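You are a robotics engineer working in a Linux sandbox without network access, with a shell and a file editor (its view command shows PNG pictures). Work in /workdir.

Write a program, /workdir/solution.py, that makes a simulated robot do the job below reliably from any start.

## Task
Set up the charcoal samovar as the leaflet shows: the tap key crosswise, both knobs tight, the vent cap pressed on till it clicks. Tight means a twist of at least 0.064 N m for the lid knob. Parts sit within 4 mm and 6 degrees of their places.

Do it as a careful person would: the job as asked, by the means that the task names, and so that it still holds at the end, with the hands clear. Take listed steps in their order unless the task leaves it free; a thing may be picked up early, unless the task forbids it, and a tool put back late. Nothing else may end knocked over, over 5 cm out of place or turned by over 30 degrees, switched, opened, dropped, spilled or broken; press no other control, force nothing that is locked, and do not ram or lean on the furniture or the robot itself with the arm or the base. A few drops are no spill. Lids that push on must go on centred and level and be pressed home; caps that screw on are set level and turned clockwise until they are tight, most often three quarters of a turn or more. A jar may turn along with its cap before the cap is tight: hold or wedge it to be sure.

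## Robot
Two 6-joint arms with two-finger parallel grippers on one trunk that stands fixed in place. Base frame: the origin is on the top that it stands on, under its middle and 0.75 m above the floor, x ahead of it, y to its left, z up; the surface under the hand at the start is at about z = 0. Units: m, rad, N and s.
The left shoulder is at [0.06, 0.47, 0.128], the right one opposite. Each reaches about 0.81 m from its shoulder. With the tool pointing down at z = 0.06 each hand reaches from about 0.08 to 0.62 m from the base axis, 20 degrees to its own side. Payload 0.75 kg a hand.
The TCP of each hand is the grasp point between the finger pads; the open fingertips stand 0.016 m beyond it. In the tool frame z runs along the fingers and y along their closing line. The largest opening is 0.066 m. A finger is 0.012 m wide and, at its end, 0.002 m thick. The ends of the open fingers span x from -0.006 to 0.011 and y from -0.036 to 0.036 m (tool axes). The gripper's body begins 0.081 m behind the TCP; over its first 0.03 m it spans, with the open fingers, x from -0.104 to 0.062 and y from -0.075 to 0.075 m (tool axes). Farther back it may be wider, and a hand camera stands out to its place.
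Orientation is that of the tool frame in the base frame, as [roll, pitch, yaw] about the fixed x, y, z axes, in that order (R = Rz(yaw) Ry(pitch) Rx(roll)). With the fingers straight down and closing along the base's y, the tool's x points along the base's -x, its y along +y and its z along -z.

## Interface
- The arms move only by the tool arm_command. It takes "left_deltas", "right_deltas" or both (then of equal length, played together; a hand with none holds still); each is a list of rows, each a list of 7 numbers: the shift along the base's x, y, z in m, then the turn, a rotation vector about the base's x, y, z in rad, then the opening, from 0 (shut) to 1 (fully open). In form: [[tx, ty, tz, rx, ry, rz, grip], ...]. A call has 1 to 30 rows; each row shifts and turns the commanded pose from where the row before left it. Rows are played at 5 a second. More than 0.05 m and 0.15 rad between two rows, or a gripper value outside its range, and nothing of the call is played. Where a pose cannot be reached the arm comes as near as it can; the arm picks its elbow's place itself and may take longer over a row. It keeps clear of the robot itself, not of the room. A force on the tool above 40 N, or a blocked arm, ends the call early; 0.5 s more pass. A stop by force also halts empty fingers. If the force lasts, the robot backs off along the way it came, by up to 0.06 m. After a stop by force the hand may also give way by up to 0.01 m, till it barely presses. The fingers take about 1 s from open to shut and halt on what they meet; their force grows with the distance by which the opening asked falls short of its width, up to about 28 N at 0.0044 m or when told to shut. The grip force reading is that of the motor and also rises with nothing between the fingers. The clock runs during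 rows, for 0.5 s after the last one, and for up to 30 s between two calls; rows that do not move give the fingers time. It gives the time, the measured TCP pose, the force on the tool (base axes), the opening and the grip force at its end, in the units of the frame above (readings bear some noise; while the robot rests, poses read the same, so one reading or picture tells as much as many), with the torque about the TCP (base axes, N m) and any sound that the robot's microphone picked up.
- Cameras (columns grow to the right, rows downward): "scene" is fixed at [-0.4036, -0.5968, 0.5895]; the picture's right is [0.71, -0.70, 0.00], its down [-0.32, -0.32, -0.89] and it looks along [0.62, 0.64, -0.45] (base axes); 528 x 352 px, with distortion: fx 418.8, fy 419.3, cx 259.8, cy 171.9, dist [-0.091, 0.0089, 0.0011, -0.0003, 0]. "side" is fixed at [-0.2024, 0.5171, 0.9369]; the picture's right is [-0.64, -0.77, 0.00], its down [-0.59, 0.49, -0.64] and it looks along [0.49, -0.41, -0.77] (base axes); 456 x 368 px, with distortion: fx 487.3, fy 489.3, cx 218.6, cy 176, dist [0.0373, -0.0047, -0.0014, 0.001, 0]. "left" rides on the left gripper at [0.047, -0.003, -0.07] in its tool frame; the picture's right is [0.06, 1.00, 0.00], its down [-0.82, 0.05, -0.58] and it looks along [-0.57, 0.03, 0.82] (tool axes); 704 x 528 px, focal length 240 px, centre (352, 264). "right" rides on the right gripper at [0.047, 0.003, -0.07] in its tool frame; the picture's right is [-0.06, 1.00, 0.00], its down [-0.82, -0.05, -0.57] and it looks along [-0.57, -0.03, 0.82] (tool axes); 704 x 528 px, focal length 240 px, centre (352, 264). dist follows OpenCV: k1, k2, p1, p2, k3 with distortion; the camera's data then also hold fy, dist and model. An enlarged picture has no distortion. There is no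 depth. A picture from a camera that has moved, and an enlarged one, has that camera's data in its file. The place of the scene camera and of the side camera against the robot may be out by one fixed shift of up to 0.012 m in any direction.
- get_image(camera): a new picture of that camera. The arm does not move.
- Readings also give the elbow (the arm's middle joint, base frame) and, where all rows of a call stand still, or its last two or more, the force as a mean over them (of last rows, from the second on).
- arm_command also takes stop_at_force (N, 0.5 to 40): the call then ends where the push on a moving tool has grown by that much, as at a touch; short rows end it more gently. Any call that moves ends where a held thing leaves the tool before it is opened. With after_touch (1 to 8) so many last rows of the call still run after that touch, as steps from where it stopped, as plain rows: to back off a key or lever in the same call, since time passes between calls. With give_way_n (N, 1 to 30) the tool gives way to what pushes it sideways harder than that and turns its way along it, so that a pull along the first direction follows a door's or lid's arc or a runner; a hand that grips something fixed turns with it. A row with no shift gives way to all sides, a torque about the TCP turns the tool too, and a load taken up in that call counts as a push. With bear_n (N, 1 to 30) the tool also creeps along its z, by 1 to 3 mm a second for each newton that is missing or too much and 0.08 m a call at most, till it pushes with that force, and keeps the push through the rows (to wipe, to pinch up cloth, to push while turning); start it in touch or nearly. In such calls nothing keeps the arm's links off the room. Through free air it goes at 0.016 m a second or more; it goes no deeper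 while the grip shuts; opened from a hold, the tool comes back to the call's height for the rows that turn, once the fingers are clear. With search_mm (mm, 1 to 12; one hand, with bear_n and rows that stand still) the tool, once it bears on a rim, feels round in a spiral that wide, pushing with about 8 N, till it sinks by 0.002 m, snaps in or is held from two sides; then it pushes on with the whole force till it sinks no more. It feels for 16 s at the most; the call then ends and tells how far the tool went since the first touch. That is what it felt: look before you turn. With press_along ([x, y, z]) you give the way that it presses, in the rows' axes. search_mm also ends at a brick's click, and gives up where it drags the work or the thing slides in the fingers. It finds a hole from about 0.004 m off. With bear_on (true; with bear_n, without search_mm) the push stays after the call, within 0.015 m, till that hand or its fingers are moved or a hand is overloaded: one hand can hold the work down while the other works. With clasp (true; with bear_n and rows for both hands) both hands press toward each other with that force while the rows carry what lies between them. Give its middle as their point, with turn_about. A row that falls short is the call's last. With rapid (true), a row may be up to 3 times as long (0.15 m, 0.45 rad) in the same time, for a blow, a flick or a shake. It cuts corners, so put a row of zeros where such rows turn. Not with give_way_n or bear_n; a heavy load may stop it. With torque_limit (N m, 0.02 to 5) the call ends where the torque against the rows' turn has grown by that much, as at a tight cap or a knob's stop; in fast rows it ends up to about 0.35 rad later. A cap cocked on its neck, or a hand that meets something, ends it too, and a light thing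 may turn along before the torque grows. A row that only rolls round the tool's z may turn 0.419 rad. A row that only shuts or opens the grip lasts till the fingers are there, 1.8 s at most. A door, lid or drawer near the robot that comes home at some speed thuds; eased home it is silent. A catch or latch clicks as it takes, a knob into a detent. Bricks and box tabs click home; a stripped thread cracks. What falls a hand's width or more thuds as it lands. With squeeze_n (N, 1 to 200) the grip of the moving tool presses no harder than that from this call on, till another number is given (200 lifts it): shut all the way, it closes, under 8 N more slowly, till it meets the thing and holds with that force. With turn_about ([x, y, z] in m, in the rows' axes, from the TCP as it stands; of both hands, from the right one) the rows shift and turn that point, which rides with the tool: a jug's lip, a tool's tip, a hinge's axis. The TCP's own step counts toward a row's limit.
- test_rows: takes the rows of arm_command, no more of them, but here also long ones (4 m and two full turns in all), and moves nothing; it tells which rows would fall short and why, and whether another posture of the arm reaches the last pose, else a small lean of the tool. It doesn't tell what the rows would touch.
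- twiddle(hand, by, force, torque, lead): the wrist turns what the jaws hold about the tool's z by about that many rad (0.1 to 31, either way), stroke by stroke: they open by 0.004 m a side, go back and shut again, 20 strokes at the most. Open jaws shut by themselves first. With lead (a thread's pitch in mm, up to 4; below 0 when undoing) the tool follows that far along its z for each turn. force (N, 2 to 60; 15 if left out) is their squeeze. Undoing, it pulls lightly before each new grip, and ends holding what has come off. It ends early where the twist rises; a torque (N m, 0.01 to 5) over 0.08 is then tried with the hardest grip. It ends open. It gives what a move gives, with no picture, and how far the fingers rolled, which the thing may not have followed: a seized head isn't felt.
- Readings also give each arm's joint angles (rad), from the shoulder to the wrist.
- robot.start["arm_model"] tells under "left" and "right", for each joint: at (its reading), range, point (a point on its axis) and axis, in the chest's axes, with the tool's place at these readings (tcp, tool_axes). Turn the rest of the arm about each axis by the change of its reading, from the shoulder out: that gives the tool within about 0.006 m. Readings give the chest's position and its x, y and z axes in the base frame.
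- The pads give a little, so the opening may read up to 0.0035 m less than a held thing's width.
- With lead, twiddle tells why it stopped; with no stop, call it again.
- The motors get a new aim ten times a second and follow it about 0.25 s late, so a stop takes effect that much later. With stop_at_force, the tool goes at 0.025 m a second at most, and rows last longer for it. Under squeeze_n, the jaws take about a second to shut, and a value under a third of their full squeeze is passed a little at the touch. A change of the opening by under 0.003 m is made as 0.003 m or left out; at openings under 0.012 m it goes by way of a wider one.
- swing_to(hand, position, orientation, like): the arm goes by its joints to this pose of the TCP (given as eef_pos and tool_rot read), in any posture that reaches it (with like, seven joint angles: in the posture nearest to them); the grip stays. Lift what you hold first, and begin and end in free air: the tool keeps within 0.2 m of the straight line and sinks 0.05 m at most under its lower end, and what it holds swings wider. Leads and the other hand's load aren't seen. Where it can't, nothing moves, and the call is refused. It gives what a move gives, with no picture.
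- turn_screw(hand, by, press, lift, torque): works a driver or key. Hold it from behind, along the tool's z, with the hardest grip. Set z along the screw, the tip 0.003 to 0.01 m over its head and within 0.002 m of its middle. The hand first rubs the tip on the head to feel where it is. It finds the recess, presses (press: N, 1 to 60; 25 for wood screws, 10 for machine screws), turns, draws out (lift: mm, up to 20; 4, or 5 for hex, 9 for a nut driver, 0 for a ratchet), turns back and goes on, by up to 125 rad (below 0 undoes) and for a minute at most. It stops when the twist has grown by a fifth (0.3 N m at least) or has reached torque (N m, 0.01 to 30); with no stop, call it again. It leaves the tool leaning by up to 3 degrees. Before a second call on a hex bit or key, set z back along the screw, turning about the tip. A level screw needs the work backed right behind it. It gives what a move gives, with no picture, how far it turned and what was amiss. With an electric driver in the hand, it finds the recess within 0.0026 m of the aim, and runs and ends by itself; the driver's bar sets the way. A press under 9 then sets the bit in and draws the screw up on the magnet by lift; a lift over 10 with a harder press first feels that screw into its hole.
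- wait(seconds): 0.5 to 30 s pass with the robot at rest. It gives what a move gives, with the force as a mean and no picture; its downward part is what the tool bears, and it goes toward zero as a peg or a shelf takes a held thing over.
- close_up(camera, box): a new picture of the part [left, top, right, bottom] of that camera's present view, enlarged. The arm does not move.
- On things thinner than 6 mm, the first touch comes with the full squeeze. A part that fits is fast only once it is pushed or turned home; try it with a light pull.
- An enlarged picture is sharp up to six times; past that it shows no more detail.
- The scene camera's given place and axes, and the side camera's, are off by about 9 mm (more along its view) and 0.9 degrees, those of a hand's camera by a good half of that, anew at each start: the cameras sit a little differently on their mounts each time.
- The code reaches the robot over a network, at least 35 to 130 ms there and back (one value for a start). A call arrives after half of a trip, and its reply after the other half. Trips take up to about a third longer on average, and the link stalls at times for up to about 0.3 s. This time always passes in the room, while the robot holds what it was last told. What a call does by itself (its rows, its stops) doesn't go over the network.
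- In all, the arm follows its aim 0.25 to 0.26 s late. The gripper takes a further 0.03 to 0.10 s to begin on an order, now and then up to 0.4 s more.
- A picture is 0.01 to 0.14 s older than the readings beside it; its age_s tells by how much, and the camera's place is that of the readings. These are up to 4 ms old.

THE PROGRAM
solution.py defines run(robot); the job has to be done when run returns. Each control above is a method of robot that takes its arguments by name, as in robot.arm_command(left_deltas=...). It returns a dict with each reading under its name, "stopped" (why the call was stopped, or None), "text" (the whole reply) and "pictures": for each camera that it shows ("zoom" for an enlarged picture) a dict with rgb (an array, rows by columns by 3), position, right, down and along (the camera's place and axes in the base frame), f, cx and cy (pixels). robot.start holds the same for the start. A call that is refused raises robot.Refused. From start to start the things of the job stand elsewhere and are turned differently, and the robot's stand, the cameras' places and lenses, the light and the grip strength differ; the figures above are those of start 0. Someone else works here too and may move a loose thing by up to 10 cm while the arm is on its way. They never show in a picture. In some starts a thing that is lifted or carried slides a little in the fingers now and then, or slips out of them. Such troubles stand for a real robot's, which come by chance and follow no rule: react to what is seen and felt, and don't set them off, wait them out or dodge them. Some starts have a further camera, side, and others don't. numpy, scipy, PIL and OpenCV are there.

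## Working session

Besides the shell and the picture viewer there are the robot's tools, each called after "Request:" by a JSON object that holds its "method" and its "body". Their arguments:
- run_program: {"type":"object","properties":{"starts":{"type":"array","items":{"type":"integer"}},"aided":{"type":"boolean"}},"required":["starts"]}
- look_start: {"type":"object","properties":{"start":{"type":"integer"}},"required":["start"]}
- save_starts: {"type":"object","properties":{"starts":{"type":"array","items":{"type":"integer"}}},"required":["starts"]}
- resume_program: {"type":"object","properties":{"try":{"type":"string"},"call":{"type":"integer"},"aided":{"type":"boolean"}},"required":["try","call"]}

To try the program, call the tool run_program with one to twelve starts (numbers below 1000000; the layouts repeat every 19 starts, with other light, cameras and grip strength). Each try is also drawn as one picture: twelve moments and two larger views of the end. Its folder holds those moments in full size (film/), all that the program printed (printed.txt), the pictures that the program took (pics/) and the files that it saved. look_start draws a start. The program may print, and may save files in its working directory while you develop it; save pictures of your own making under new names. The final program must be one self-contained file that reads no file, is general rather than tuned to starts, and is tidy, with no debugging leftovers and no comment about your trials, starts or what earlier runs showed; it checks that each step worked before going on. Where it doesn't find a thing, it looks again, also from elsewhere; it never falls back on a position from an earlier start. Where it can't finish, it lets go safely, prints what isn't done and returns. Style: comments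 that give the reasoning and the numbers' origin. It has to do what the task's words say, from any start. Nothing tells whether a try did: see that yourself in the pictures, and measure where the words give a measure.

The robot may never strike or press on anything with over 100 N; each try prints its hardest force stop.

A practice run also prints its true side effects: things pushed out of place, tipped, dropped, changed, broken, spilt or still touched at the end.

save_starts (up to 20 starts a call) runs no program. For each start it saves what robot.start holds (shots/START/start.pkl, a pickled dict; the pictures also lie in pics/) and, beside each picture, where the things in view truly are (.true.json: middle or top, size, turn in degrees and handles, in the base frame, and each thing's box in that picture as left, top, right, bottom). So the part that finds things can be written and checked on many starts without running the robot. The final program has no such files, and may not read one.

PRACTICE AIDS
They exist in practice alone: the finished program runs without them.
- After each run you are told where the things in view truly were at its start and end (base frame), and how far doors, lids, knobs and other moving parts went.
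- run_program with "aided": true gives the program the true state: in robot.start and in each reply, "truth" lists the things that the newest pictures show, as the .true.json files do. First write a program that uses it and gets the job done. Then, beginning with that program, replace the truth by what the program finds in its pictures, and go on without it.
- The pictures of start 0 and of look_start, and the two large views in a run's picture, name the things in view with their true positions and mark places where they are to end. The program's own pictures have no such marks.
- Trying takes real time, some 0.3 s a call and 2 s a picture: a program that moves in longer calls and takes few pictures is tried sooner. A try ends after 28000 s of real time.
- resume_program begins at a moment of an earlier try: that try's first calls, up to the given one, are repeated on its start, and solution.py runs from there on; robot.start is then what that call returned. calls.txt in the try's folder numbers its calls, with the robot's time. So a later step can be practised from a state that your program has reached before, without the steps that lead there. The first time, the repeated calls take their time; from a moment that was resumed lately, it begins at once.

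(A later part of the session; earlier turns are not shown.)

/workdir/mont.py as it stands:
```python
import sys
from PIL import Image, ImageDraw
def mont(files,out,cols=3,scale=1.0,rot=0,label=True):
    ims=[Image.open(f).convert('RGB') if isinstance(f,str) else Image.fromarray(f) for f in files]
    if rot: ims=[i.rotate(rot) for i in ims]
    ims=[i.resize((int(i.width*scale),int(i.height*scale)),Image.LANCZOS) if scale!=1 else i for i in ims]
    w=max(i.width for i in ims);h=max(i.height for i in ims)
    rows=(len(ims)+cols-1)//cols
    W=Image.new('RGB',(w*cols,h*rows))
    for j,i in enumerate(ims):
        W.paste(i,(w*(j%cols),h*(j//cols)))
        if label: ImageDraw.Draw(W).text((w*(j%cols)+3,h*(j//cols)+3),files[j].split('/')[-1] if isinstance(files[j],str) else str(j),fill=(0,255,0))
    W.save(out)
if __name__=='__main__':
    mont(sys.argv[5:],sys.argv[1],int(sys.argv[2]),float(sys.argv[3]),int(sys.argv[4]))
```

```bash
cd /workdir; cat src/h_plans.py src/i_hands.py dev/devlib.py dev/draw.py dev/plantest.py
```

```text
# ---------------------------------------------------------------- choosing grasps

class Grasps:
    """All ways to hold a part with the closing line across its axis.

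    Each is the tool's pose in the part's frame. Those of one group differ only by a turn of the
    part that leaves it looking the same, so a part taken with one may be set down with another.
    """

    def __init__(self, part):
        self.part, rows = part, []
        bearings = np.arange(0, 360, 15)
        for grip, (height, width, allowed) in enumerate(part.grips):
            fingers = np.vstack([points + [0, side * width * MM / 2, 0]
                                 for points, side in zip(World.FINGER_POINTS, (1, -1))])
            # The pads' middle line is 2.5 mm off the TCP. Deep grips are firmer, shallow ones reach lower.
            for lean, depth, bearing in itertools.product(range(-105, 106, 5), (7, 10, 13), allowed or bearings):
                pose = (about(2, bearing * DEG) @ shift(0, 0, height * MM) @ about(1, lean * DEG) @ DOWN
                        @ shift(-2.5 * MM, 0, -depth * MM))
                if part.at(inv(pose)).distance(fingers).min() > -0.6 * MM:
                    rows.append((pose, width * MM, abs(lean) * DEG, abs(lean) / 45 + (depth - 7) / 8,
                                 hash((grip, lean, depth, bearing % part.symmetry))))
        self.poses, self.widths, self.leans, self.costs, self.groups = map(np.array, zip(*rows))


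class Station:
    """A place where an arm takes a part or sets it down, and what each grasp costs there."""

    BACK = 0.035  # the hand comes and goes along its fingers by this much

    def __init__(self, world, arm, grasps, pose, rise, taking):
        self.world, self.arm, self.grasps, self.pose, self.taking = world, arm, grasps, pose, taking
        self.rise = rise  # the part goes up or comes down by this much
        tools = pose @ grasps.poses
        self.qs = arm.solve(np.array([tools, tools @ shift(0, 0, -0.01), tools @ shift(0, 0, -self.BACK),
                                      shift(0, 0, rise) @ tools]))
        # Corrections need some travel left in every joint, and most of all in the elbow.
        spare = np.minimum(self.qs - arm.low, arm.high - self.qs).min(0)
        rough = (4 * np.maximum(0, 0.25 - spare)).sum(1)
        self.rough = np.where(abs(self.qs - self.qs[0]).max((0, 2)) < 0.7, rough, np.inf)
        self.known = {}

    def best(self, members):
        """The least cost among these grasps of one group, the grasp, and the gap to open to."""
        members = members[np.isfinite(self.rough[members])]
        key = self.grasps.groups[members[0]]
            self.known[key] = self.weigh(members)

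    def weigh(self, members):
        world, arm, part = self.world, self.arm, self.grasps.part
        width, options = self.grasps.widths[members[0]], []
        about_it = world.imagine(part.at(self.pose))
        for gap in sorted({min(FULL_GAP, width + extra) for extra in (0.008, 0.016, 0.03)}):
            room = about_it.clearance(arm, self.qs[:3, members].reshape(-1, 6), gap, alone=True).reshape(3, -1)
            free = (room > [[1.2 * MM], [1.5 * MM], [1.5 * MM]]).all(0)
            members, room = members[free], room[:, free]
            options += zip(self.rough[members] + tightness(room).sum(0), members, itertools.repeat(gap))
            if not len(members):
                break
        for cost, k, gap in sorted(options)[:6]:
            held = part.at(inv(self.grasps.poses[k]))
            if world.clearance(arm, self.qs[3, k], width, held, [part.name], True)[0] > 4 * MM:
                return cost, k, gap
        return np.inf, None, None


def tightness(room):
    return 3 * MM / (room + 1 * MM)


class Move:
    """One carry of a part: the arm, the part in the tool frame, where it goes, the gaps at both ends."""

    def __init__(self, cost, start, end, taken, put):
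        grasps = start.grasps
        self.cost, self.arm, self.width = cost, start.arm, grasps.widths[taken[1]]
        self.grasp = grasps.poses[taken[1]]
        self.goal = end.pose @ grasps.poses[put[1]] @ inv(self.grasp)
        self.gaps, self.rises = (taken[2], put[2]), (start.rise, end.rise)


def best_move(starts, ends, lean=np.pi):
    """The cheapest carry from one station to the other (given for each arm), or None."""
    best = None
    for start, end in zip(starts, ends):
        grasps = start.grasps
        groups = [np.flatnonzero(grasps.groups == group) for group in np.intersect1d(
            *[grasps.groups[np.isfinite(station.rough) & (grasps.leans <= lean)] for station in (start, end)])]
        bounds = [grasps.costs[g[0]] + start.rough[g].min() + end.rough[g].min()
                  + 5 * tightness(min(0.012, (FULL_GAP - grasps.widths[g[0]]) / 2)) for g in groups]
        found = 0
        for k in np.argsort(bounds):
            if best and (bounds[k] > best.cost or found > 12):
                break
            put = end.best(groups[k])
            taken = start.best(groups[k]) if np.isfinite(put[0]) else put
            cost = grasps.costs[groups[k][0]] + taken[0] + put[0]
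            found += np.isfinite(cost)
            if cost < (best.cost if best else np.inf):
                best = Move(cost, start, end, taken, put)
    return best


def plan(world, part, goal, rise, lean):
    """The next carry on the part's way to its goal, and whether it gets it there.

    If no grasp fits both ends, the part is first stood on a free spot of the board.
    """
    grasps = Grasps(part)

    def stations(pose, rise, taking):
        return [Station(world, arm, grasps, pose, rise, taking) for arm in world.arms]

    starts, ends = stations(part.pose, 0.035, True), stations(goal, rise, False)
    move = best_move(starts, ends, lean)
    if move:
        return move, True
    board, options = world.things["board"], []
    foot = part.solids[0].outline[part.solids[0].outline[:, 1] == 0, 0].max()
    skin = part.skin(part.radius / 6)
    for _ in range(150):
        spot = (board.pose @ shift(*world.random.uniform(-1, 1, 2) * (BOARD_HALF - foot - 0.012), 0)
                @ about(2, world.random.uniform(-np.pi, np.pi)))
        if min(thing.distance(apply(spot, skin)).min() for thing in world.blinds(part.name)) > 0.025:
            there = stations(spot, 0.02, False)
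            onward = best_move(there, ends, lean)
            move = onward and best_move(starts, there)
            if move:
                options.append((move.cost + onward.cost + 3 * np.linalg.norm(spot[:3, 3] - part.middle), move))
            if len(options) == 5:
                break
    if not options:
        raise Trouble(f"no grasp takes the {part.name} to its place")
    return min(options, key=lambda option: option[0])[1], False


# ---------------------------------------------------------------- taking and setting down

class Hands:
    """Takes parts and sets them down, by sight."""

    def __init__(self, body, world, eyes):
        self.body, self.world, self.eyes = body, world, eyes

    def reach(self, arm, pose):
        """Go to a tool pose by a clear way."""
        q = arm.solve(pose)
        if not np.isfinite(q).all():
            raise Trouble(f"the {arm.name} arm can't reach there")
        self.eyes.go(arm, q, rest=2)

    def take(self, part, move, squeeze):
        body, world, arm = self.body, self.world, move.arm
        self.eyes.park(body.other(arm))
        body.grip(arm, move.gaps[0])
        self.reach(arm, part.pose @ move.grasp @ shift(0, 0, -Station.BACK))
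        body.settle(arm, part.pose @ move.grasp @ shift(0, 0, -Station.BACK))
        view = self.eyes.picture(arm, framed([part]))
        others = world.blinds(part.name)
        seen = fit(part, [view], others, (3, 2, 1), doubt=(0.7 * MM, 0.5 * DEG))
        log('take', part.name, between(part.pose, seen.pose) * 1e3, agreement(seen, [view], others).mean())
        if agreement(seen, [view], others).mean() < 0.35:
            raise Trouble(f"the {part.name} is no longer where it was")
        tip = inv(move.grasp) @ shift(part.centre)
        there = body.glide(arm, seen.pose @ move.grasp, tip)
        body.settle(arm, seen.pose @ move.grasp, tip)
        log(' at', there, between(arm.tool() @ tip, seen.pose @ move.grasp @ tip) * 1e3)
        tool = arm.tool()
        gap = body.grip(arm, 0, squeeze)
        log(' gap', gap * 1e3, move.width * 1e3, between(tool, arm.tool()) * 1e3)
        if not -5 * MM < gap - move.width < 2 * MM:
            raise Trouble(f"the {part.name} wasn't gripped")
        held = inv(tool) @ seen.pose
        arm.held = world.things.pop(part.name).at(shift(0, -apply(held, part.centre)[1], 0) @ held)
        body.glide(arm, shift(0, 0, move.rises[0]) @ arm.tool(), tip, last=6 * MM)

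    def measure(self, arm, base, goal, views=2):
        """Find the held part and the thing it goes on in the same pictures; the arms' errors drop out."""
        world, other = self.world, self.body.other(arm)
        part = arm.held.at(arm.tool() @ arm.held.pose)
        shown = [part, part.at(goal)]
        own = self.eyes.picture(arm, framed(shown))
        views = [own] + self.eyes.look(shown, [20] * views, [other], [own])
        others = world.blinds(base.name)
        base = fit(base, views, others, (3, 2, 1.2), doubt=(2 * MM, 1 * DEG))
        for view in views:
            there = fit(base, [view], others, (1.5, 1), doubt=(0.7 * MM, 0.15 * DEG))
            log('  anchor', between(base.pose @ inv(base.pose) @ goal, there.pose @ inv(base.pose) @ goal) * 1e3, agreement(there, [view], others).mean())
            view.shift(base.pose @ inv(there.pose))
        world.things[base.name] = base
        others = world.blinds(part.name)
        seen, merit = recognise([part], views, others, (0.006,) * 3, spin=False)
        log(' held', between(part.pose, seen.pose) * 1e3, merit)
        keep(views, [base, seen])
        if merit < 0.35:
            raise Trouble(f"the {part.name} isn't in the hand as it should be")
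        arm.held = seen.at(inv(arm.tool()) @ seen.pose)
        return base

    def put(self, move, base, depth):
        """Set the held part down on its base; its last depth of the way down leads it in."""
        body, world, arm = self.body, self.world, move.arm
        seat = inv(base.pose) @ move.goal

        def tool(height):
            goal = world.things[base.name].pose @ seat @ shift(0, 0, height)
            if arm.held.round:  # how it is spun in the hand doesn't matter
                goal = goal @ about(2, yaw_of(inv(move.grasp @ arm.held.pose) ))
            return goal @ inv(arm.held.pose)

        self.reach(arm, tool(move.rises[1]))
        body.settle(arm, tool(depth + 0.007), arm.held.pose)
        self.measure(arm, base, base.pose @ seat)
        tip = arm.held.pose
        body.settle(arm, tool(depth + 0.004), tip)
        log(' hover', between(arm.tool() @ tip, tool(depth + 0.004) @ tip) * 1e3)
        there = body.glide(arm, tool(-0.002), tip, stride=3 * MM)
        log(' down', there, between(arm.tool() @ tip, tool(0) @ tip) * 1e3)
        return there

    def release(self, move):
        body, arm = self.body, move.arm
        part, arm.held = arm.held.at(arm.tool() @ arm.held.pose), None
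        self.world.things[part.name] = part
        body.grip(arm, move.gaps[1])
        body.glide(arm, arm.tool() @ shift(0, 0, -Station.BACK), last=5 * MM)
        return part
import glob
for _f in sorted(glob.glob('/workdir/src/*.py')): exec(compile(open(_f).read(),_f,'exec'))
np.set_printoptions(precision=2,suppress=True,linewidth=200)
import pickle,os,sys,time
def save_views(views,path):
    pickle.dump([dict(arm=v.arm.name,rgb=v.rgb,focal=v.focal,centre=v.centre,q=v.q,post=[(a.name,q,g) for a,q,g in v.postures],errors={a.name:a.errors for a,_,_ in v.postures}) for v in views],open(path,'wb'))
def load_views(path,s=0):
    st=pickle.load(open(f'/workdir/shots/{s%19}/start.pkl','rb')); A={n:Arm(n,st) for n in('left','right')}; out=[]
    for d in pickle.load(open(path,'rb')):
        for n in A: A[n].errors=d['errors'][n]
        v=View.__new__(View); v.arm=A[d['arm']]; v.rgb,v.focal,v.centre,v.q=d['rgb'],d['focal'],d['centre'],d['q']; v.postures=[(A[n],q,g) for n,q,g in d['post']]
        v.smooth=cv2.GaussianBlur(v.rgb,(0,0),.8); v.place(); out.append(v)
    return list(A.values()),out
def truth(s):
    import json
    T={}
    for f in glob.glob(f'/workdir/shots/{s%19}/pics/*.true.json'):
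        d=json.load(open(f))
        for t in (d if isinstance(d,list) else d['things']): T[(t['name'],tuple(t['centre']))]=t
    return list(T.values())
def recast(arms,views):
    for arm in arms:
        grey=np.log(np.median([v.smooth[400:460,150:200] for v in views if v.arm is arm],(0,1,2))+8); arm.cast=grey-grey.mean()
NAMES={'samovar':'charcoal samovar','tap key':'tap key','ring lid':'ring lid','knob':'lid knob','vent cap':'steam vent cap','crown':'samovar crown','teapot':'small teapot','teapot lid':'small teapot lid'}
def versus(t,T,off=0):
    n=NAMES[t.name.replace('left ','').replace('right ','').replace('second ','').replace('first ','')]; sk=t.skin(.003); c=apply(t.pose,(sk.min(0)+sk.max(0))/2)-off
    b=min([x for x in T if x['name']==n],key=lambda x:np.linalg.norm(x['centre']-c)); return (c-b['centre'])*1e3,round(tilt_of(t.pose)/DEG),b['tilt'],round(wrap(yaw_of(t.pose)-(b['yaw']+90)*DEG)/DEG)
PARTS=dict(lid=LID,crown=CROWN,pot=POT,potlid=POT_LID,key=KEY,knob1=KNOB,knob2=KNOB,cap=CAP,samovar=SAMOVAR,board=BOARD)
PROTO={t.name:t for t in (SAMOVAR,BOARD,STAND,KEY,LID,KNOB,CAP,CROWN,POT,POT_LID)}
def proto(n): return PROTO['knob' if 'knob' in n else n]
def log(*a): print(*[np.round(x,1) if isinstance(x,np.ndarray) else round(float(x),2) if isinstance(x,(float,np.floating)) else x for x in a],flush=True)
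_K=[0]
def keep(views,things):
    _K[0]+=1; save_views(views,f'k{_K[0]}.pkl'); pickle.dump(([(t.name,t.pose) for t in things],[v.pose for v in views]),open(f'k{_K[0]}t.pkl','wb'))
class Counting:
    def __init__(s,robot,start=None,n=0): s._r=robot; s.start=start or robot.start; s.n=n; s.Refused=robot.Refused
    def __getattr__(s,k):
        f=getattr(s._r,k)
        def g(**a):
            r=f(**a); s.n+=1; return r
        return g
def save(b,w,tag,**extra):
    pickle.dump(dict(n=b.robot.n,start={k:v for k,v in b.robot.start.items() if k!='pictures'},floor=w.floor,things={n:(t if n=='leaflet' else t.pose) for n,t in w.things.items() if n!='leaflet'},
      leaflet=np.vstack(w.things['leaflet'].solids[0].ends) if 'leaflet' in w.things else None,extra=extra,
      arms=[{**{k:getattr(a,k) for k in('errors','cast','q','gap','aim','slack','opening')},'held':a.held and (a.held.name,a.held.pose)} for a in b.arms]),open(tag+'.state','wb')); print('saved',tag,'at call',b.robot.n,'t',b.reply['time_s'],flush=True)
def restore(robot,path):
    d=pickle.load(open(path,'rb')); b=Body(Counting(robot,d['start'],d['n']) if robot else type('R',(),dict(start=d['start']))); w=World(b.arms); w.floor=d['floor']
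    for a,x in zip(b.arms,d['arms']):
        for k,v in x.items(): setattr(a,k,v)
        if a.held: a.held=proto(a.held[0]).at(a.held[1],a.held[0])
    w.things={n:proto(n).at(p,n) for n,p in d['things'].items()}
    if d['leaflet'] is not None: w.things['leaflet']=Thing('leaflet',[Hull(d['leaflet']/MM)])
    return b,w,d['extra']
from devlib import *
sys.path.insert(0,'/workdir')
from mont import mont
def overlay(v,things,others=(),col=(0,255,0),hands=False,up=1,sp=None):
    im=v.rgb.copy()
    if up!=1: im=cv2.resize(im,None,fx=up,fy=up,interpolation=cv2.INTER_CUBIC)
    for t in things:
        eye=apply(inv(t.pose),v.eye); sc=v.project(t.middle)[1]*up
        P=apply(t.pose,np.vstack([s.edges(eye,sp or min(9/sc,.005))[0] for s in t.solids])); P=P[v.sees(P,[*things,*others])]
        for u in (v.project(P)[0]+.5)*up-.5: cv2.circle(im,tuple(np.rint(u*16).astype(int)),14,col,-1,cv2.LINE_AA,4)
    if hands:
        for t in v.arms:
            P=apply(t.pose,t.skin(.002)); u,s=v.project(P)
            for u in (u[v.shows(u)&(s<v.focal/.01)]+.5)*up-.5: cv2.circle(im,tuple(np.rint(u*16).astype(int)),14,(255,0,255),-1,cv2.LINE_AA,4)
    return im
def side(v,t,ra,rb,res=.1,grid=5,over=True):
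    """rectify on the plane through the thing's axis that faces the camera (mm)"""
    e=apply(inv(t.pose),v.eye); a=unit(np.array([-e[1],e[0],0]))
    u=np.arange(ra[0],ra[1],res); w=np.arange(rb[1],rb[0],-res)
    P=apply(t.pose,(u[None,:,None]*a+w[:,None,None]*UP)*MM); im=cv2.remap(v.rgb,v.project(P)[0].astype(np.float32),None,cv2.INTER_CUBIC)
    ov=im.copy()
    for g in np.arange(np.ceil(ra[0]/grid),ra[1]/grid)*grid:
        k=int(round((g-ra[0])/res)); cv2.line(ov,(k,0),(k,len(w)),(0,255,255),1); cv2.putText(im,'%d'%g,(k+1,10),0,.35,(0,255,0))
    for g in np.arange(np.ceil(rb[0]/grid),rb[1]/grid)*grid:
        k=int(round((rb[1]-g)/res)); cv2.line(ov,(0,k),(len(u),k),(0,255,255),1); cv2.putText(im,'%d'%g,(1,k-1),0,.35,(0,255,0))
    return cv2.addWeighted(im,.75,ov,.25,0)
import sys; sys.path.insert(0,'/workdir/dev')
from draw import *
np.set_printoptions(precision=0)
def world_of(s):
    st=pickle.load(open(f'/workdir/shots/{s}/start.pkl','rb')); arms=[Arm(n,st) for n in('left','right')]; w=World(arms); T=truth(s); k=0
    for a in arms: a.q=Eyes.REST*a.mirror
    c=[t for t in T if t['name']=='charcoal samovar'][0]['centre']; S=shift(c[0]+.041,c[1],.008)
    for t in (SAMOVAR.at(S),BOARD.at(S@shift(-.035,0,0)),STAND.at(S@shift(-.035,0,0))): w.things[t.name]=t
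    for P in (KEY,LID,KNOB,CAP,CROWN,POT,POT_LID):
        for i,t in enumerate([t for t in T if t['name']==NAMES[P.name]]):
            R=about(2,(t['yaw']+90)*DEG)@about(1,t['tilt']*DEG) if t['tilt']>60 or P.round else about(2,(t['yaw']+90)*DEG)
            sk=P.skin(.003); p=shift(t['centre'])@R@shift(-(sk.min(0)+sk.max(0))/2); n=P.name+(str(i) if P is KNOB else '')
            z=apply(p,sk); low=min(z[:,2].min(),w.things['board'].distance(z).min()); w.things[n]=P.at(shift(0,0,-low)@p,n)
    l=[t for t in T if 'leaflet' in t['name']][0]['centre']; x,y=l[0]*1e3,l[1]*1e3
    w.things['leaflet']=Thing('leaflet',[Hull([(x+dx,y+dy,z) for dy in(-215,215) for dx,z in((-97,0),(97,0),(30,270),(97,270))])])
    return w,S
if __name__=='__main__':
  for s in map(int,sys.argv[1:]):
    print('\n',s,end=' '); w,S=world_of(s); L=S@shift(0,0,.179)
    for n,g,rise,lean in (('tap key',S@shift(-SOCKET,0,.094),.035,180),('ring lid',L,.058,60),('knob0',L@shift(0,STUD,.011),.022,180),('knob1',L@shift(0,-STUD,.011),.022,180),('vent cap',L@shift(-VENT,0,.011),.02,180),('crown',S@shift(0,0,.2077),.038,60),('teapot',S@shift(0,0,.2397),.018,60),('teapot lid',S@shift(0,0,.308),.018,60)):
        if n not in w.things: continue
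        o=[]; t0=time.time()
        try:
          for k in range(3):
            m,final=plan(w,w.things[n],g,rise,lean*DEG+1e-3); w.things[n]=w.things[n].at(m.goal)
            o.append(f"{m.arm.name[0]}{np.arccos(-m.grasp[2,2])/DEG:.0f}/{m.cost:.1f}"+('' if final else f' at {m.goal[:2,3]*1e3}'))
            if final: break
        except Trouble as e: o.append('NONE'); w.things[n]=w.things[n].at(g)
        print(n[-6:],'>'.join(o),'%.0fs'%(time.time()-t0),end='; ',flush=True)
```

View /workdir/runs/016_start0/film.png

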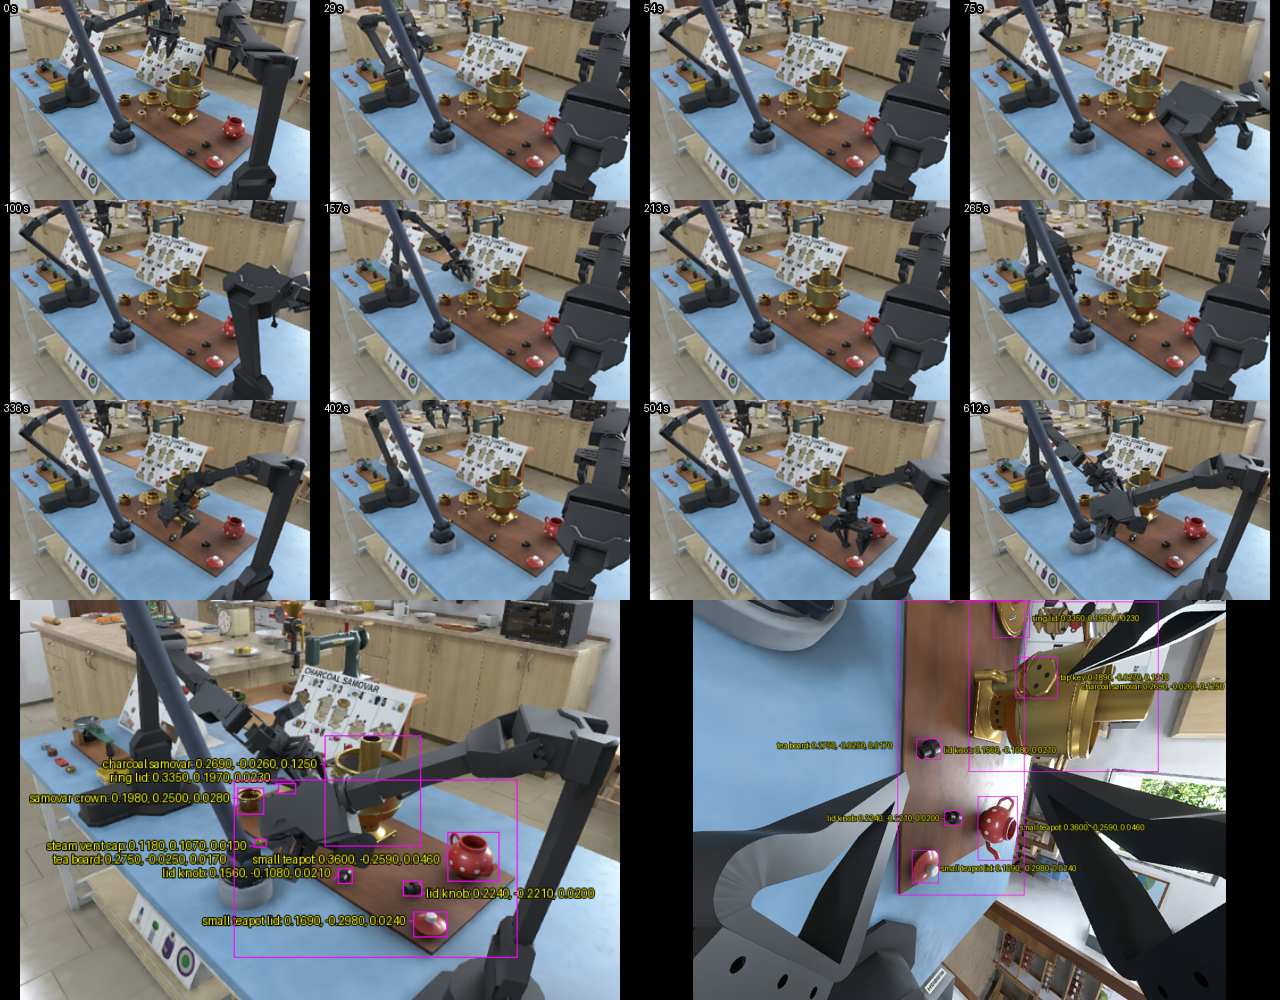

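```bash
cd /workdir; ls runs/016_start0 runs/016_start0/film | head -60; cat runs/016_start0/printed.txt; awk '{print}' runs/016_start0/calls.txt | cut -c1-110 | sed -n '55,245p' | awk 'NR%1==0' | head -80
```

```text
runs/016_start0:
calls.txt
film
film.png
k1.pkl
k1t.pkl
k2.pkl
k2t.pkl
key.state
keydone.state
pics
printed.txt
solution.py
stock.state

runs/016_start0/film:
00_0s.png
01_29s.png
02_54s.png
03_75s.png
04_100s.png
05_157s.png
06_213s.png
07_265s.png
08_336s.png
09_402s.png
10_504s.png
11_612s.png
saved stock at call 240 t 514.4
left True 1.33
take tap key [-0.   0.2 -0.1  2.   4.2 -0.4] 0.82
 at True [-0.6  0.5  1.5 -5.9  1.9 -4.1]
 gap 34.6 36.0 [-0.1 -0.3 -0.   0.1  0.  -2. ]
saved key at call 259 t 545.9
  anchor [-0.2  0.2 -0.  -0.1  0.1 -0.2] 0.83
  anchor [ 0.  -0.2 -0.  -0.4 -0.   1.1] 0.69
  anchor [ 0.1 -0.6 -0.  -0.2  0.1  3. ] 0.59
 held [-0.  -0.5  0.5 -0.3 10.3  5.4] 0.7
 hover [ -0.6   0.1  -1.2 -27.3  -4.   -5.7]
 down True [  0.2   1.1   2.9 -27.5  -5.7   1.6]
saved keydone at call 302 t 611.7
55 97.5 s arm_command
56 97.6 s get_image
57 100.4 s arm_command
58 100.5 s get_image
59 102.7 s arm_command
60 102.8 s get_image
61 106.0 s arm_command
62 139.4 s arm_command
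63 139.5 s close_up
64 143.4 s arm_command
65 143.5 s close_up
66 148.2 s arm_command
67 148.3 s close_up
68 153.4 s arm_command
69 153.4 s close_up
70 157.2 s arm_command
71 157.2 s close_up
72 163.9 s arm_command
73 164.0 s close_up
74 169.3 s arm_command
75 169.4 s close_up
76 175.7 s arm_command
77 175.7 s close_up
78 183.5 s arm_command
79 188.9 s arm_command
80 188.9 s close_up
81 195.1 s arm_command
82 195.2 s close_up
83 201.5 s arm_command
84 201.6 s close_up
85 204.9 s arm_command
86 205.0 s close_up
87 213.0 s arm_command
88 217.5 s arm_command
89 217.6 s close_up
90 222.5 s arm_command
91 222.6 s close_up
92 225.7 s arm_command
93 225.7 s close_up
94 234.0 s arm_command
95 238.0 s arm_command
96 238.0 s get_image
97 241.4 s arm_command
98 241.5 s get_image
99 244.7 s arm_command
100 244.8 s get_image
101 247.8 s arm_command
102 247.8 s get_image
103 250.8 s arm_command
104 250.9 s get_image
105 253.5 s arm_command
106 253.5 s get_image
107 259.1 s arm_command
108 259.2 s get_image
109 261.6 s arm_command
110 261.7 s get_image
111 265.1 s arm_command
112 265.1 s get_image
113 267.9 s arm_command
114 268.0 s get_image
115 271.0 s arm_command
116 271.0 s get_image
117 274.6 s arm_command
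118 274.7 s get_image
119 277.3 s arm_command
120 277.4 s get_image
121 279.6 s arm_command
122 279.6 s get_image
123 282.9 s arm_command
124 286.9 s arm_command
125 287.0 s get_image
126 290.4 s arm_command
127 290.5 s get_image
128 293.7 s arm_command
129 293.7 s get_image
130 296.7 s arm_command
131 296.8 s get_image
132 299.8 s arm_command
133 299.9 s get_image
134 302.4 s arm_command
```

```bash
cd /workdir; ls runs/016_start0/pics | grep -v json | tr '\n' ' '; echo; cat runs/016_start0/calls.txt | sed -n '135,245p' | awk '{printf "%s:%s:%s  ",$1,$2,substr($4,1,3)}'; echo; cat mont.py; cat runs/016_start1/printed.txt | tail -20;  ls runs/016_start1/pics | grep -v json | tr '\n' ' '
```

```text
000_left.png 000_right.png 000_scene.png 000_side.png 006_left.png 008_left.png 011_left.png 013_left.png 016_left.png 018_left.png 021_left.png 023_left.png 026_left.png 028_left.png 031_left.png 033_left.png 036_left.png 038_left.png 042_right.png 045_right.png 047_right.png 050_right.png 052_right.png 055_right.png 058_right.png 060_right.png 063_right.png 065_right.png 068_right.png 070_right.png 073_right.png 075_right.png 080_zoom.png 082_zoom.png 085_zoom.png 087_zoom.png 090_zoom.png 092_zoom.png 095_zoom.png 097_zoom.png 101_zoom.png 104_zoom.png 106_zoom.png 108_zoom.png 112_zoom.png 114_zoom.png 117_zoom.png 121_left.png 123_left.png 125_left.png 127_left.png 130_left.png 132_left.png 134_left.png 136_left.png 139_left.png 141_left.png 143_left.png 145_left.png 147_left.png 150_left.png 153_right.png 155_right.png 157_right.png 160_right.png 162_right.png 164_right.png 166_right.png 168_right.png 171_right.png 173_right.png 175_right.png 177_right.png 179_right.png 181_right.png 184_zoom.png 186_zoom.png 189_zoom.png 192_zoom.png 194_zoom.png 196_zoom.png 198_zoom.png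 200_zoom.png 203_zoom.png 206_left.png 208_left.png 210_left.png 212_left.png 215_left.png 217_left.png 219_left.png 221_left.png 223_left.png 225_left.png 227_left.png 230_left.png 232_left.png 234_left.png 237_right.png 239_right.png 241_right.png 243_right.png 246_right.png 248_right.png 250_right.png 252_right.png 254_right.png 256_right.png 258_right.png 261_right.png 263_right.png 265_right.png 267_zoom.png 269_zoom.png 271_zoom.png 274_zoom.png 276_zoom.png 278_zoom.png 284_zoom.png 308_zoom.png 311_zoom.png 314_zoom.png 341_zoom.png 343_zoom.png 
135:302.5:get  136:308.1:arm  137:308.2:get  138:310.6:arm  139:310.6:get  140:314.0:arm  141:314.1:get  142:316.9:arm  143:317.0:get  144:320.0:arm  145:320.1:get  146:323.7:arm  147:323.7:get  148:326.3:arm  149:326.4:get  150:328.6:arm  151:328.6:get  152:336.4:arm  153:336.4:clo  154:341.1:arm  155:341.2:clo  156:348.1:arm  157:349.5:arm  158:349.5:clo  159:355.9:arm  160:355.9:clo  161:359.7:arm  162:359.7:clo  163:364.5:arm  164:364.6:clo  165:369.1:arm  166:369.2:clo  167:372.9:arm  168:372.9:clo  169:379.2:arm  170:379.2:clo  171:384.9:arm  172:388.9:arm  173:389.0:get  174:392.4:arm  175:392.5:get  176:395.7:arm  177:395.7:get  178:398.7:arm  179:398.8:get  180:401.8:arm  181:401.8:get  182:404.4:arm  183:404.5:get  184:410.1:arm  185:410.1:get  186:412.5:arm  187:412.6:get  188:416.0:arm  189:416.1:get  190:418.9:arm  191:418.9:get  192:421.9:arm  193:422.0:get  194:425.6:arm  195:425.7:get  196:428.2:arm  197:428.3:get  198:430.5:arm  199:430.6:get  200:433.8:arm  201:437.8:arm  202:437.8:get  203:441.2:arm  204:441.3:get  205:444.5:arm  206:444.6:get  207:447.6:arm  208:447.6:get  209:450.6:arm  210:450.7:get  211:453.3:arm  212:453.3:get  213:458.9:arm  214:459.0:get  215:461.4:arm  216:461.5:get  217:464.9:arm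  218:465.0:get  219:467.8:arm  220:467.8:get  221:470.8:arm  222:470.9:get  223:474.5:arm  224:474.6:get  225:477.2:arm  226:477.2:get  227:479.4:arm  228:479.5:get  229:484.6:arm  230:484.7:clo  231:489.6:arm  232:489.7:clo  233:495.3:arm  234:495.4:clo  235:503.6:arm  236:503.6:clo  237:509.2:arm  238:509.2:clo  239:514.4:arm  240:514.4:clo  241:518.4:arm  242:519.6:arm  243:525.8:arm  244:527.0:arm  245:528.1:arm  
import sys
from PIL import Image, ImageDraw
def mont(files,out,cols=3,scale=1.0,rot=0,label=True):
    ims=[Image.open(f).convert('RGB') if isinstance(f,str) else Image.fromarray(f) for f in files]
    if rot: ims=[i.rotate(rot) for i in ims]
    ims=[i.resize((int(i.width*scale),int(i.height*scale)),Image.LANCZOS) if scale!=1 else i for i in ims]
    w=max(i.width for i in ims);h=max(i.height for i in ims)
    rows=(len(ims)+cols-1)//cols
    W=Image.new('RGB',(w*cols,h*rows))
    for j,i in enumerate(ims):
        W.paste(i,(w*(j%cols),h*(j//cols)))
        if label: ImageDraw.Draw(W).text((w*(j%cols)+3,h*(j//cols)+3),files[j].split('/')[-1] if isinstance(files[j],str) else str(j),fill=(0,255,0))
    W.save(out)
if __name__=='__main__':
    mont(sys.argv[5:],sys.argv[1],int(sys.argv[2]),float(sys.argv[3]),int(sys.argv[4]))
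Traceback (most recent call last):
  File "solution.py", line 5, in run
    e.take_stock([LID,CROWN,POT,POT_LID,KEY,KNOB.at(np.eye(4),'first knob'),KNOB.at(np.eye(4),'second knob'),CAP]); save(b,w,'stock')
    ~~~~~~~~~~~~^^^^^^^^^^^^^^^^^^^^^^^^^^^^^^^^^^^^^^^^^^^^^^^^^^^^^^^^^^^^^^^^^^^^^^^^^^^^^^^^^^^^^^^^^^^^^^^^^^
  File "/workdir/src/g_eyes.py", line 144, in take_stock
    self.find(part.name)
    ~~~~~~~~~^^^^^^^^^^^
  File "/workdir/src/g_eyes.py", line 176, in find
    raise Trouble(f"the {name} isn't to be seen")
devlib.Trouble: the tap key isn't to be seen
000_left.png 000_right.png 000_scene.png 000_side.png 006_left.png 008_left.png 011_left.png 013_left.png 016_left.png 018_left.png 021_left.png 023_left.png 026_left.png 028_left.png 031_left.png 033_left.png 036_left.png 038_left.png 042_right.png 045_right.png 047_right.png 050_right.png 052_right.png 055_right.png 058_right.png 060_right.png 063_right.png 065_right.png 068_right.png 070_right.png 073_right.png 075_right.png 080_zoom.png 082_zoom.png 086_zoom.png 088_zoom.png 091_zoom.png 093_zoom.png 096_zoom.png 098_zoom.png 100_zoom.png 104_left.png 106_left.png 108_left.png 111_left.png 113_left.png 115_left.png 118_left.png 120_left.png 122_left.png 124_left.png 127_left.png 129_left.png 131_left.png 133_left.png 137_right.png 139_right.png 141_right.png 144_right.png 146_right.png 148_right.png 150_right.png 153_right.png 155_right.png 157_right.png 159_right.png 161_right.png 164_right.png 166_right.png 171_zoom.png 173_zoom.png 177_zoom.png 179_zoom.png 181_zoom.png 183_zoom.png 186_zoom.png 191_zoom.png 195_left.png 197_left.png 200_left.png 202_left.png 204_left.png 206_left.png 208_left.png 210_left.png 213_left.png 215_left.png 217_left.png 219_left.png 221_left.png 223_left.png 227_right.png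 229_right.png 231_right.png 233_right.png 235_right.png 237_right.png 239_right.png 242_right.png 244_right.png 246_right.png 248_right.png 250_right.png 252_right.png 254_right.png 257_zoom.png 259_zoom.png 262_zoom.png 264_zoom.png 266_zoom.png 269_zoom.png 271_zoom.png 273_zoom.png 275_zoom.png 278_left.png 281_left.png 283_left.png 285_left.png 287_left.png 289_left.png 291_left.png 293_left.png 295_left.png 297_left.png 300_left.png 302_left.png 304_left.png 306_left.png 309_right.png 311_right.png 313_right.png 315_right.png 317_right.png 320_right.png 322_right.png 324_right.png 326_right.png 328_right.png 330_right.png 332_right.png 334_right.png 336_right.png 339_zoom.png 341_zoom.png 343_zoom.png 345_zoom.png 347_zoom.png 349_zoom.png 351_zoom.png 354_zoom.png 357_zoom.png 
```

```bash
cd /workdir/runs/016_start0/pics; python3 ../../../mont.py ../../../v/a.png 6 0.36 0 $(ls *_zoom.png | head -30); cd ../../016_start1/pics;  python3 ../../../mont.py ../../../v/b.png 6 0.36 0 $(ls *_zoom.png | head -30); python3 -c "
from PIL import Image; print(Image.open('080_zoom.png').size)"
```

```text
(704, 528)
```

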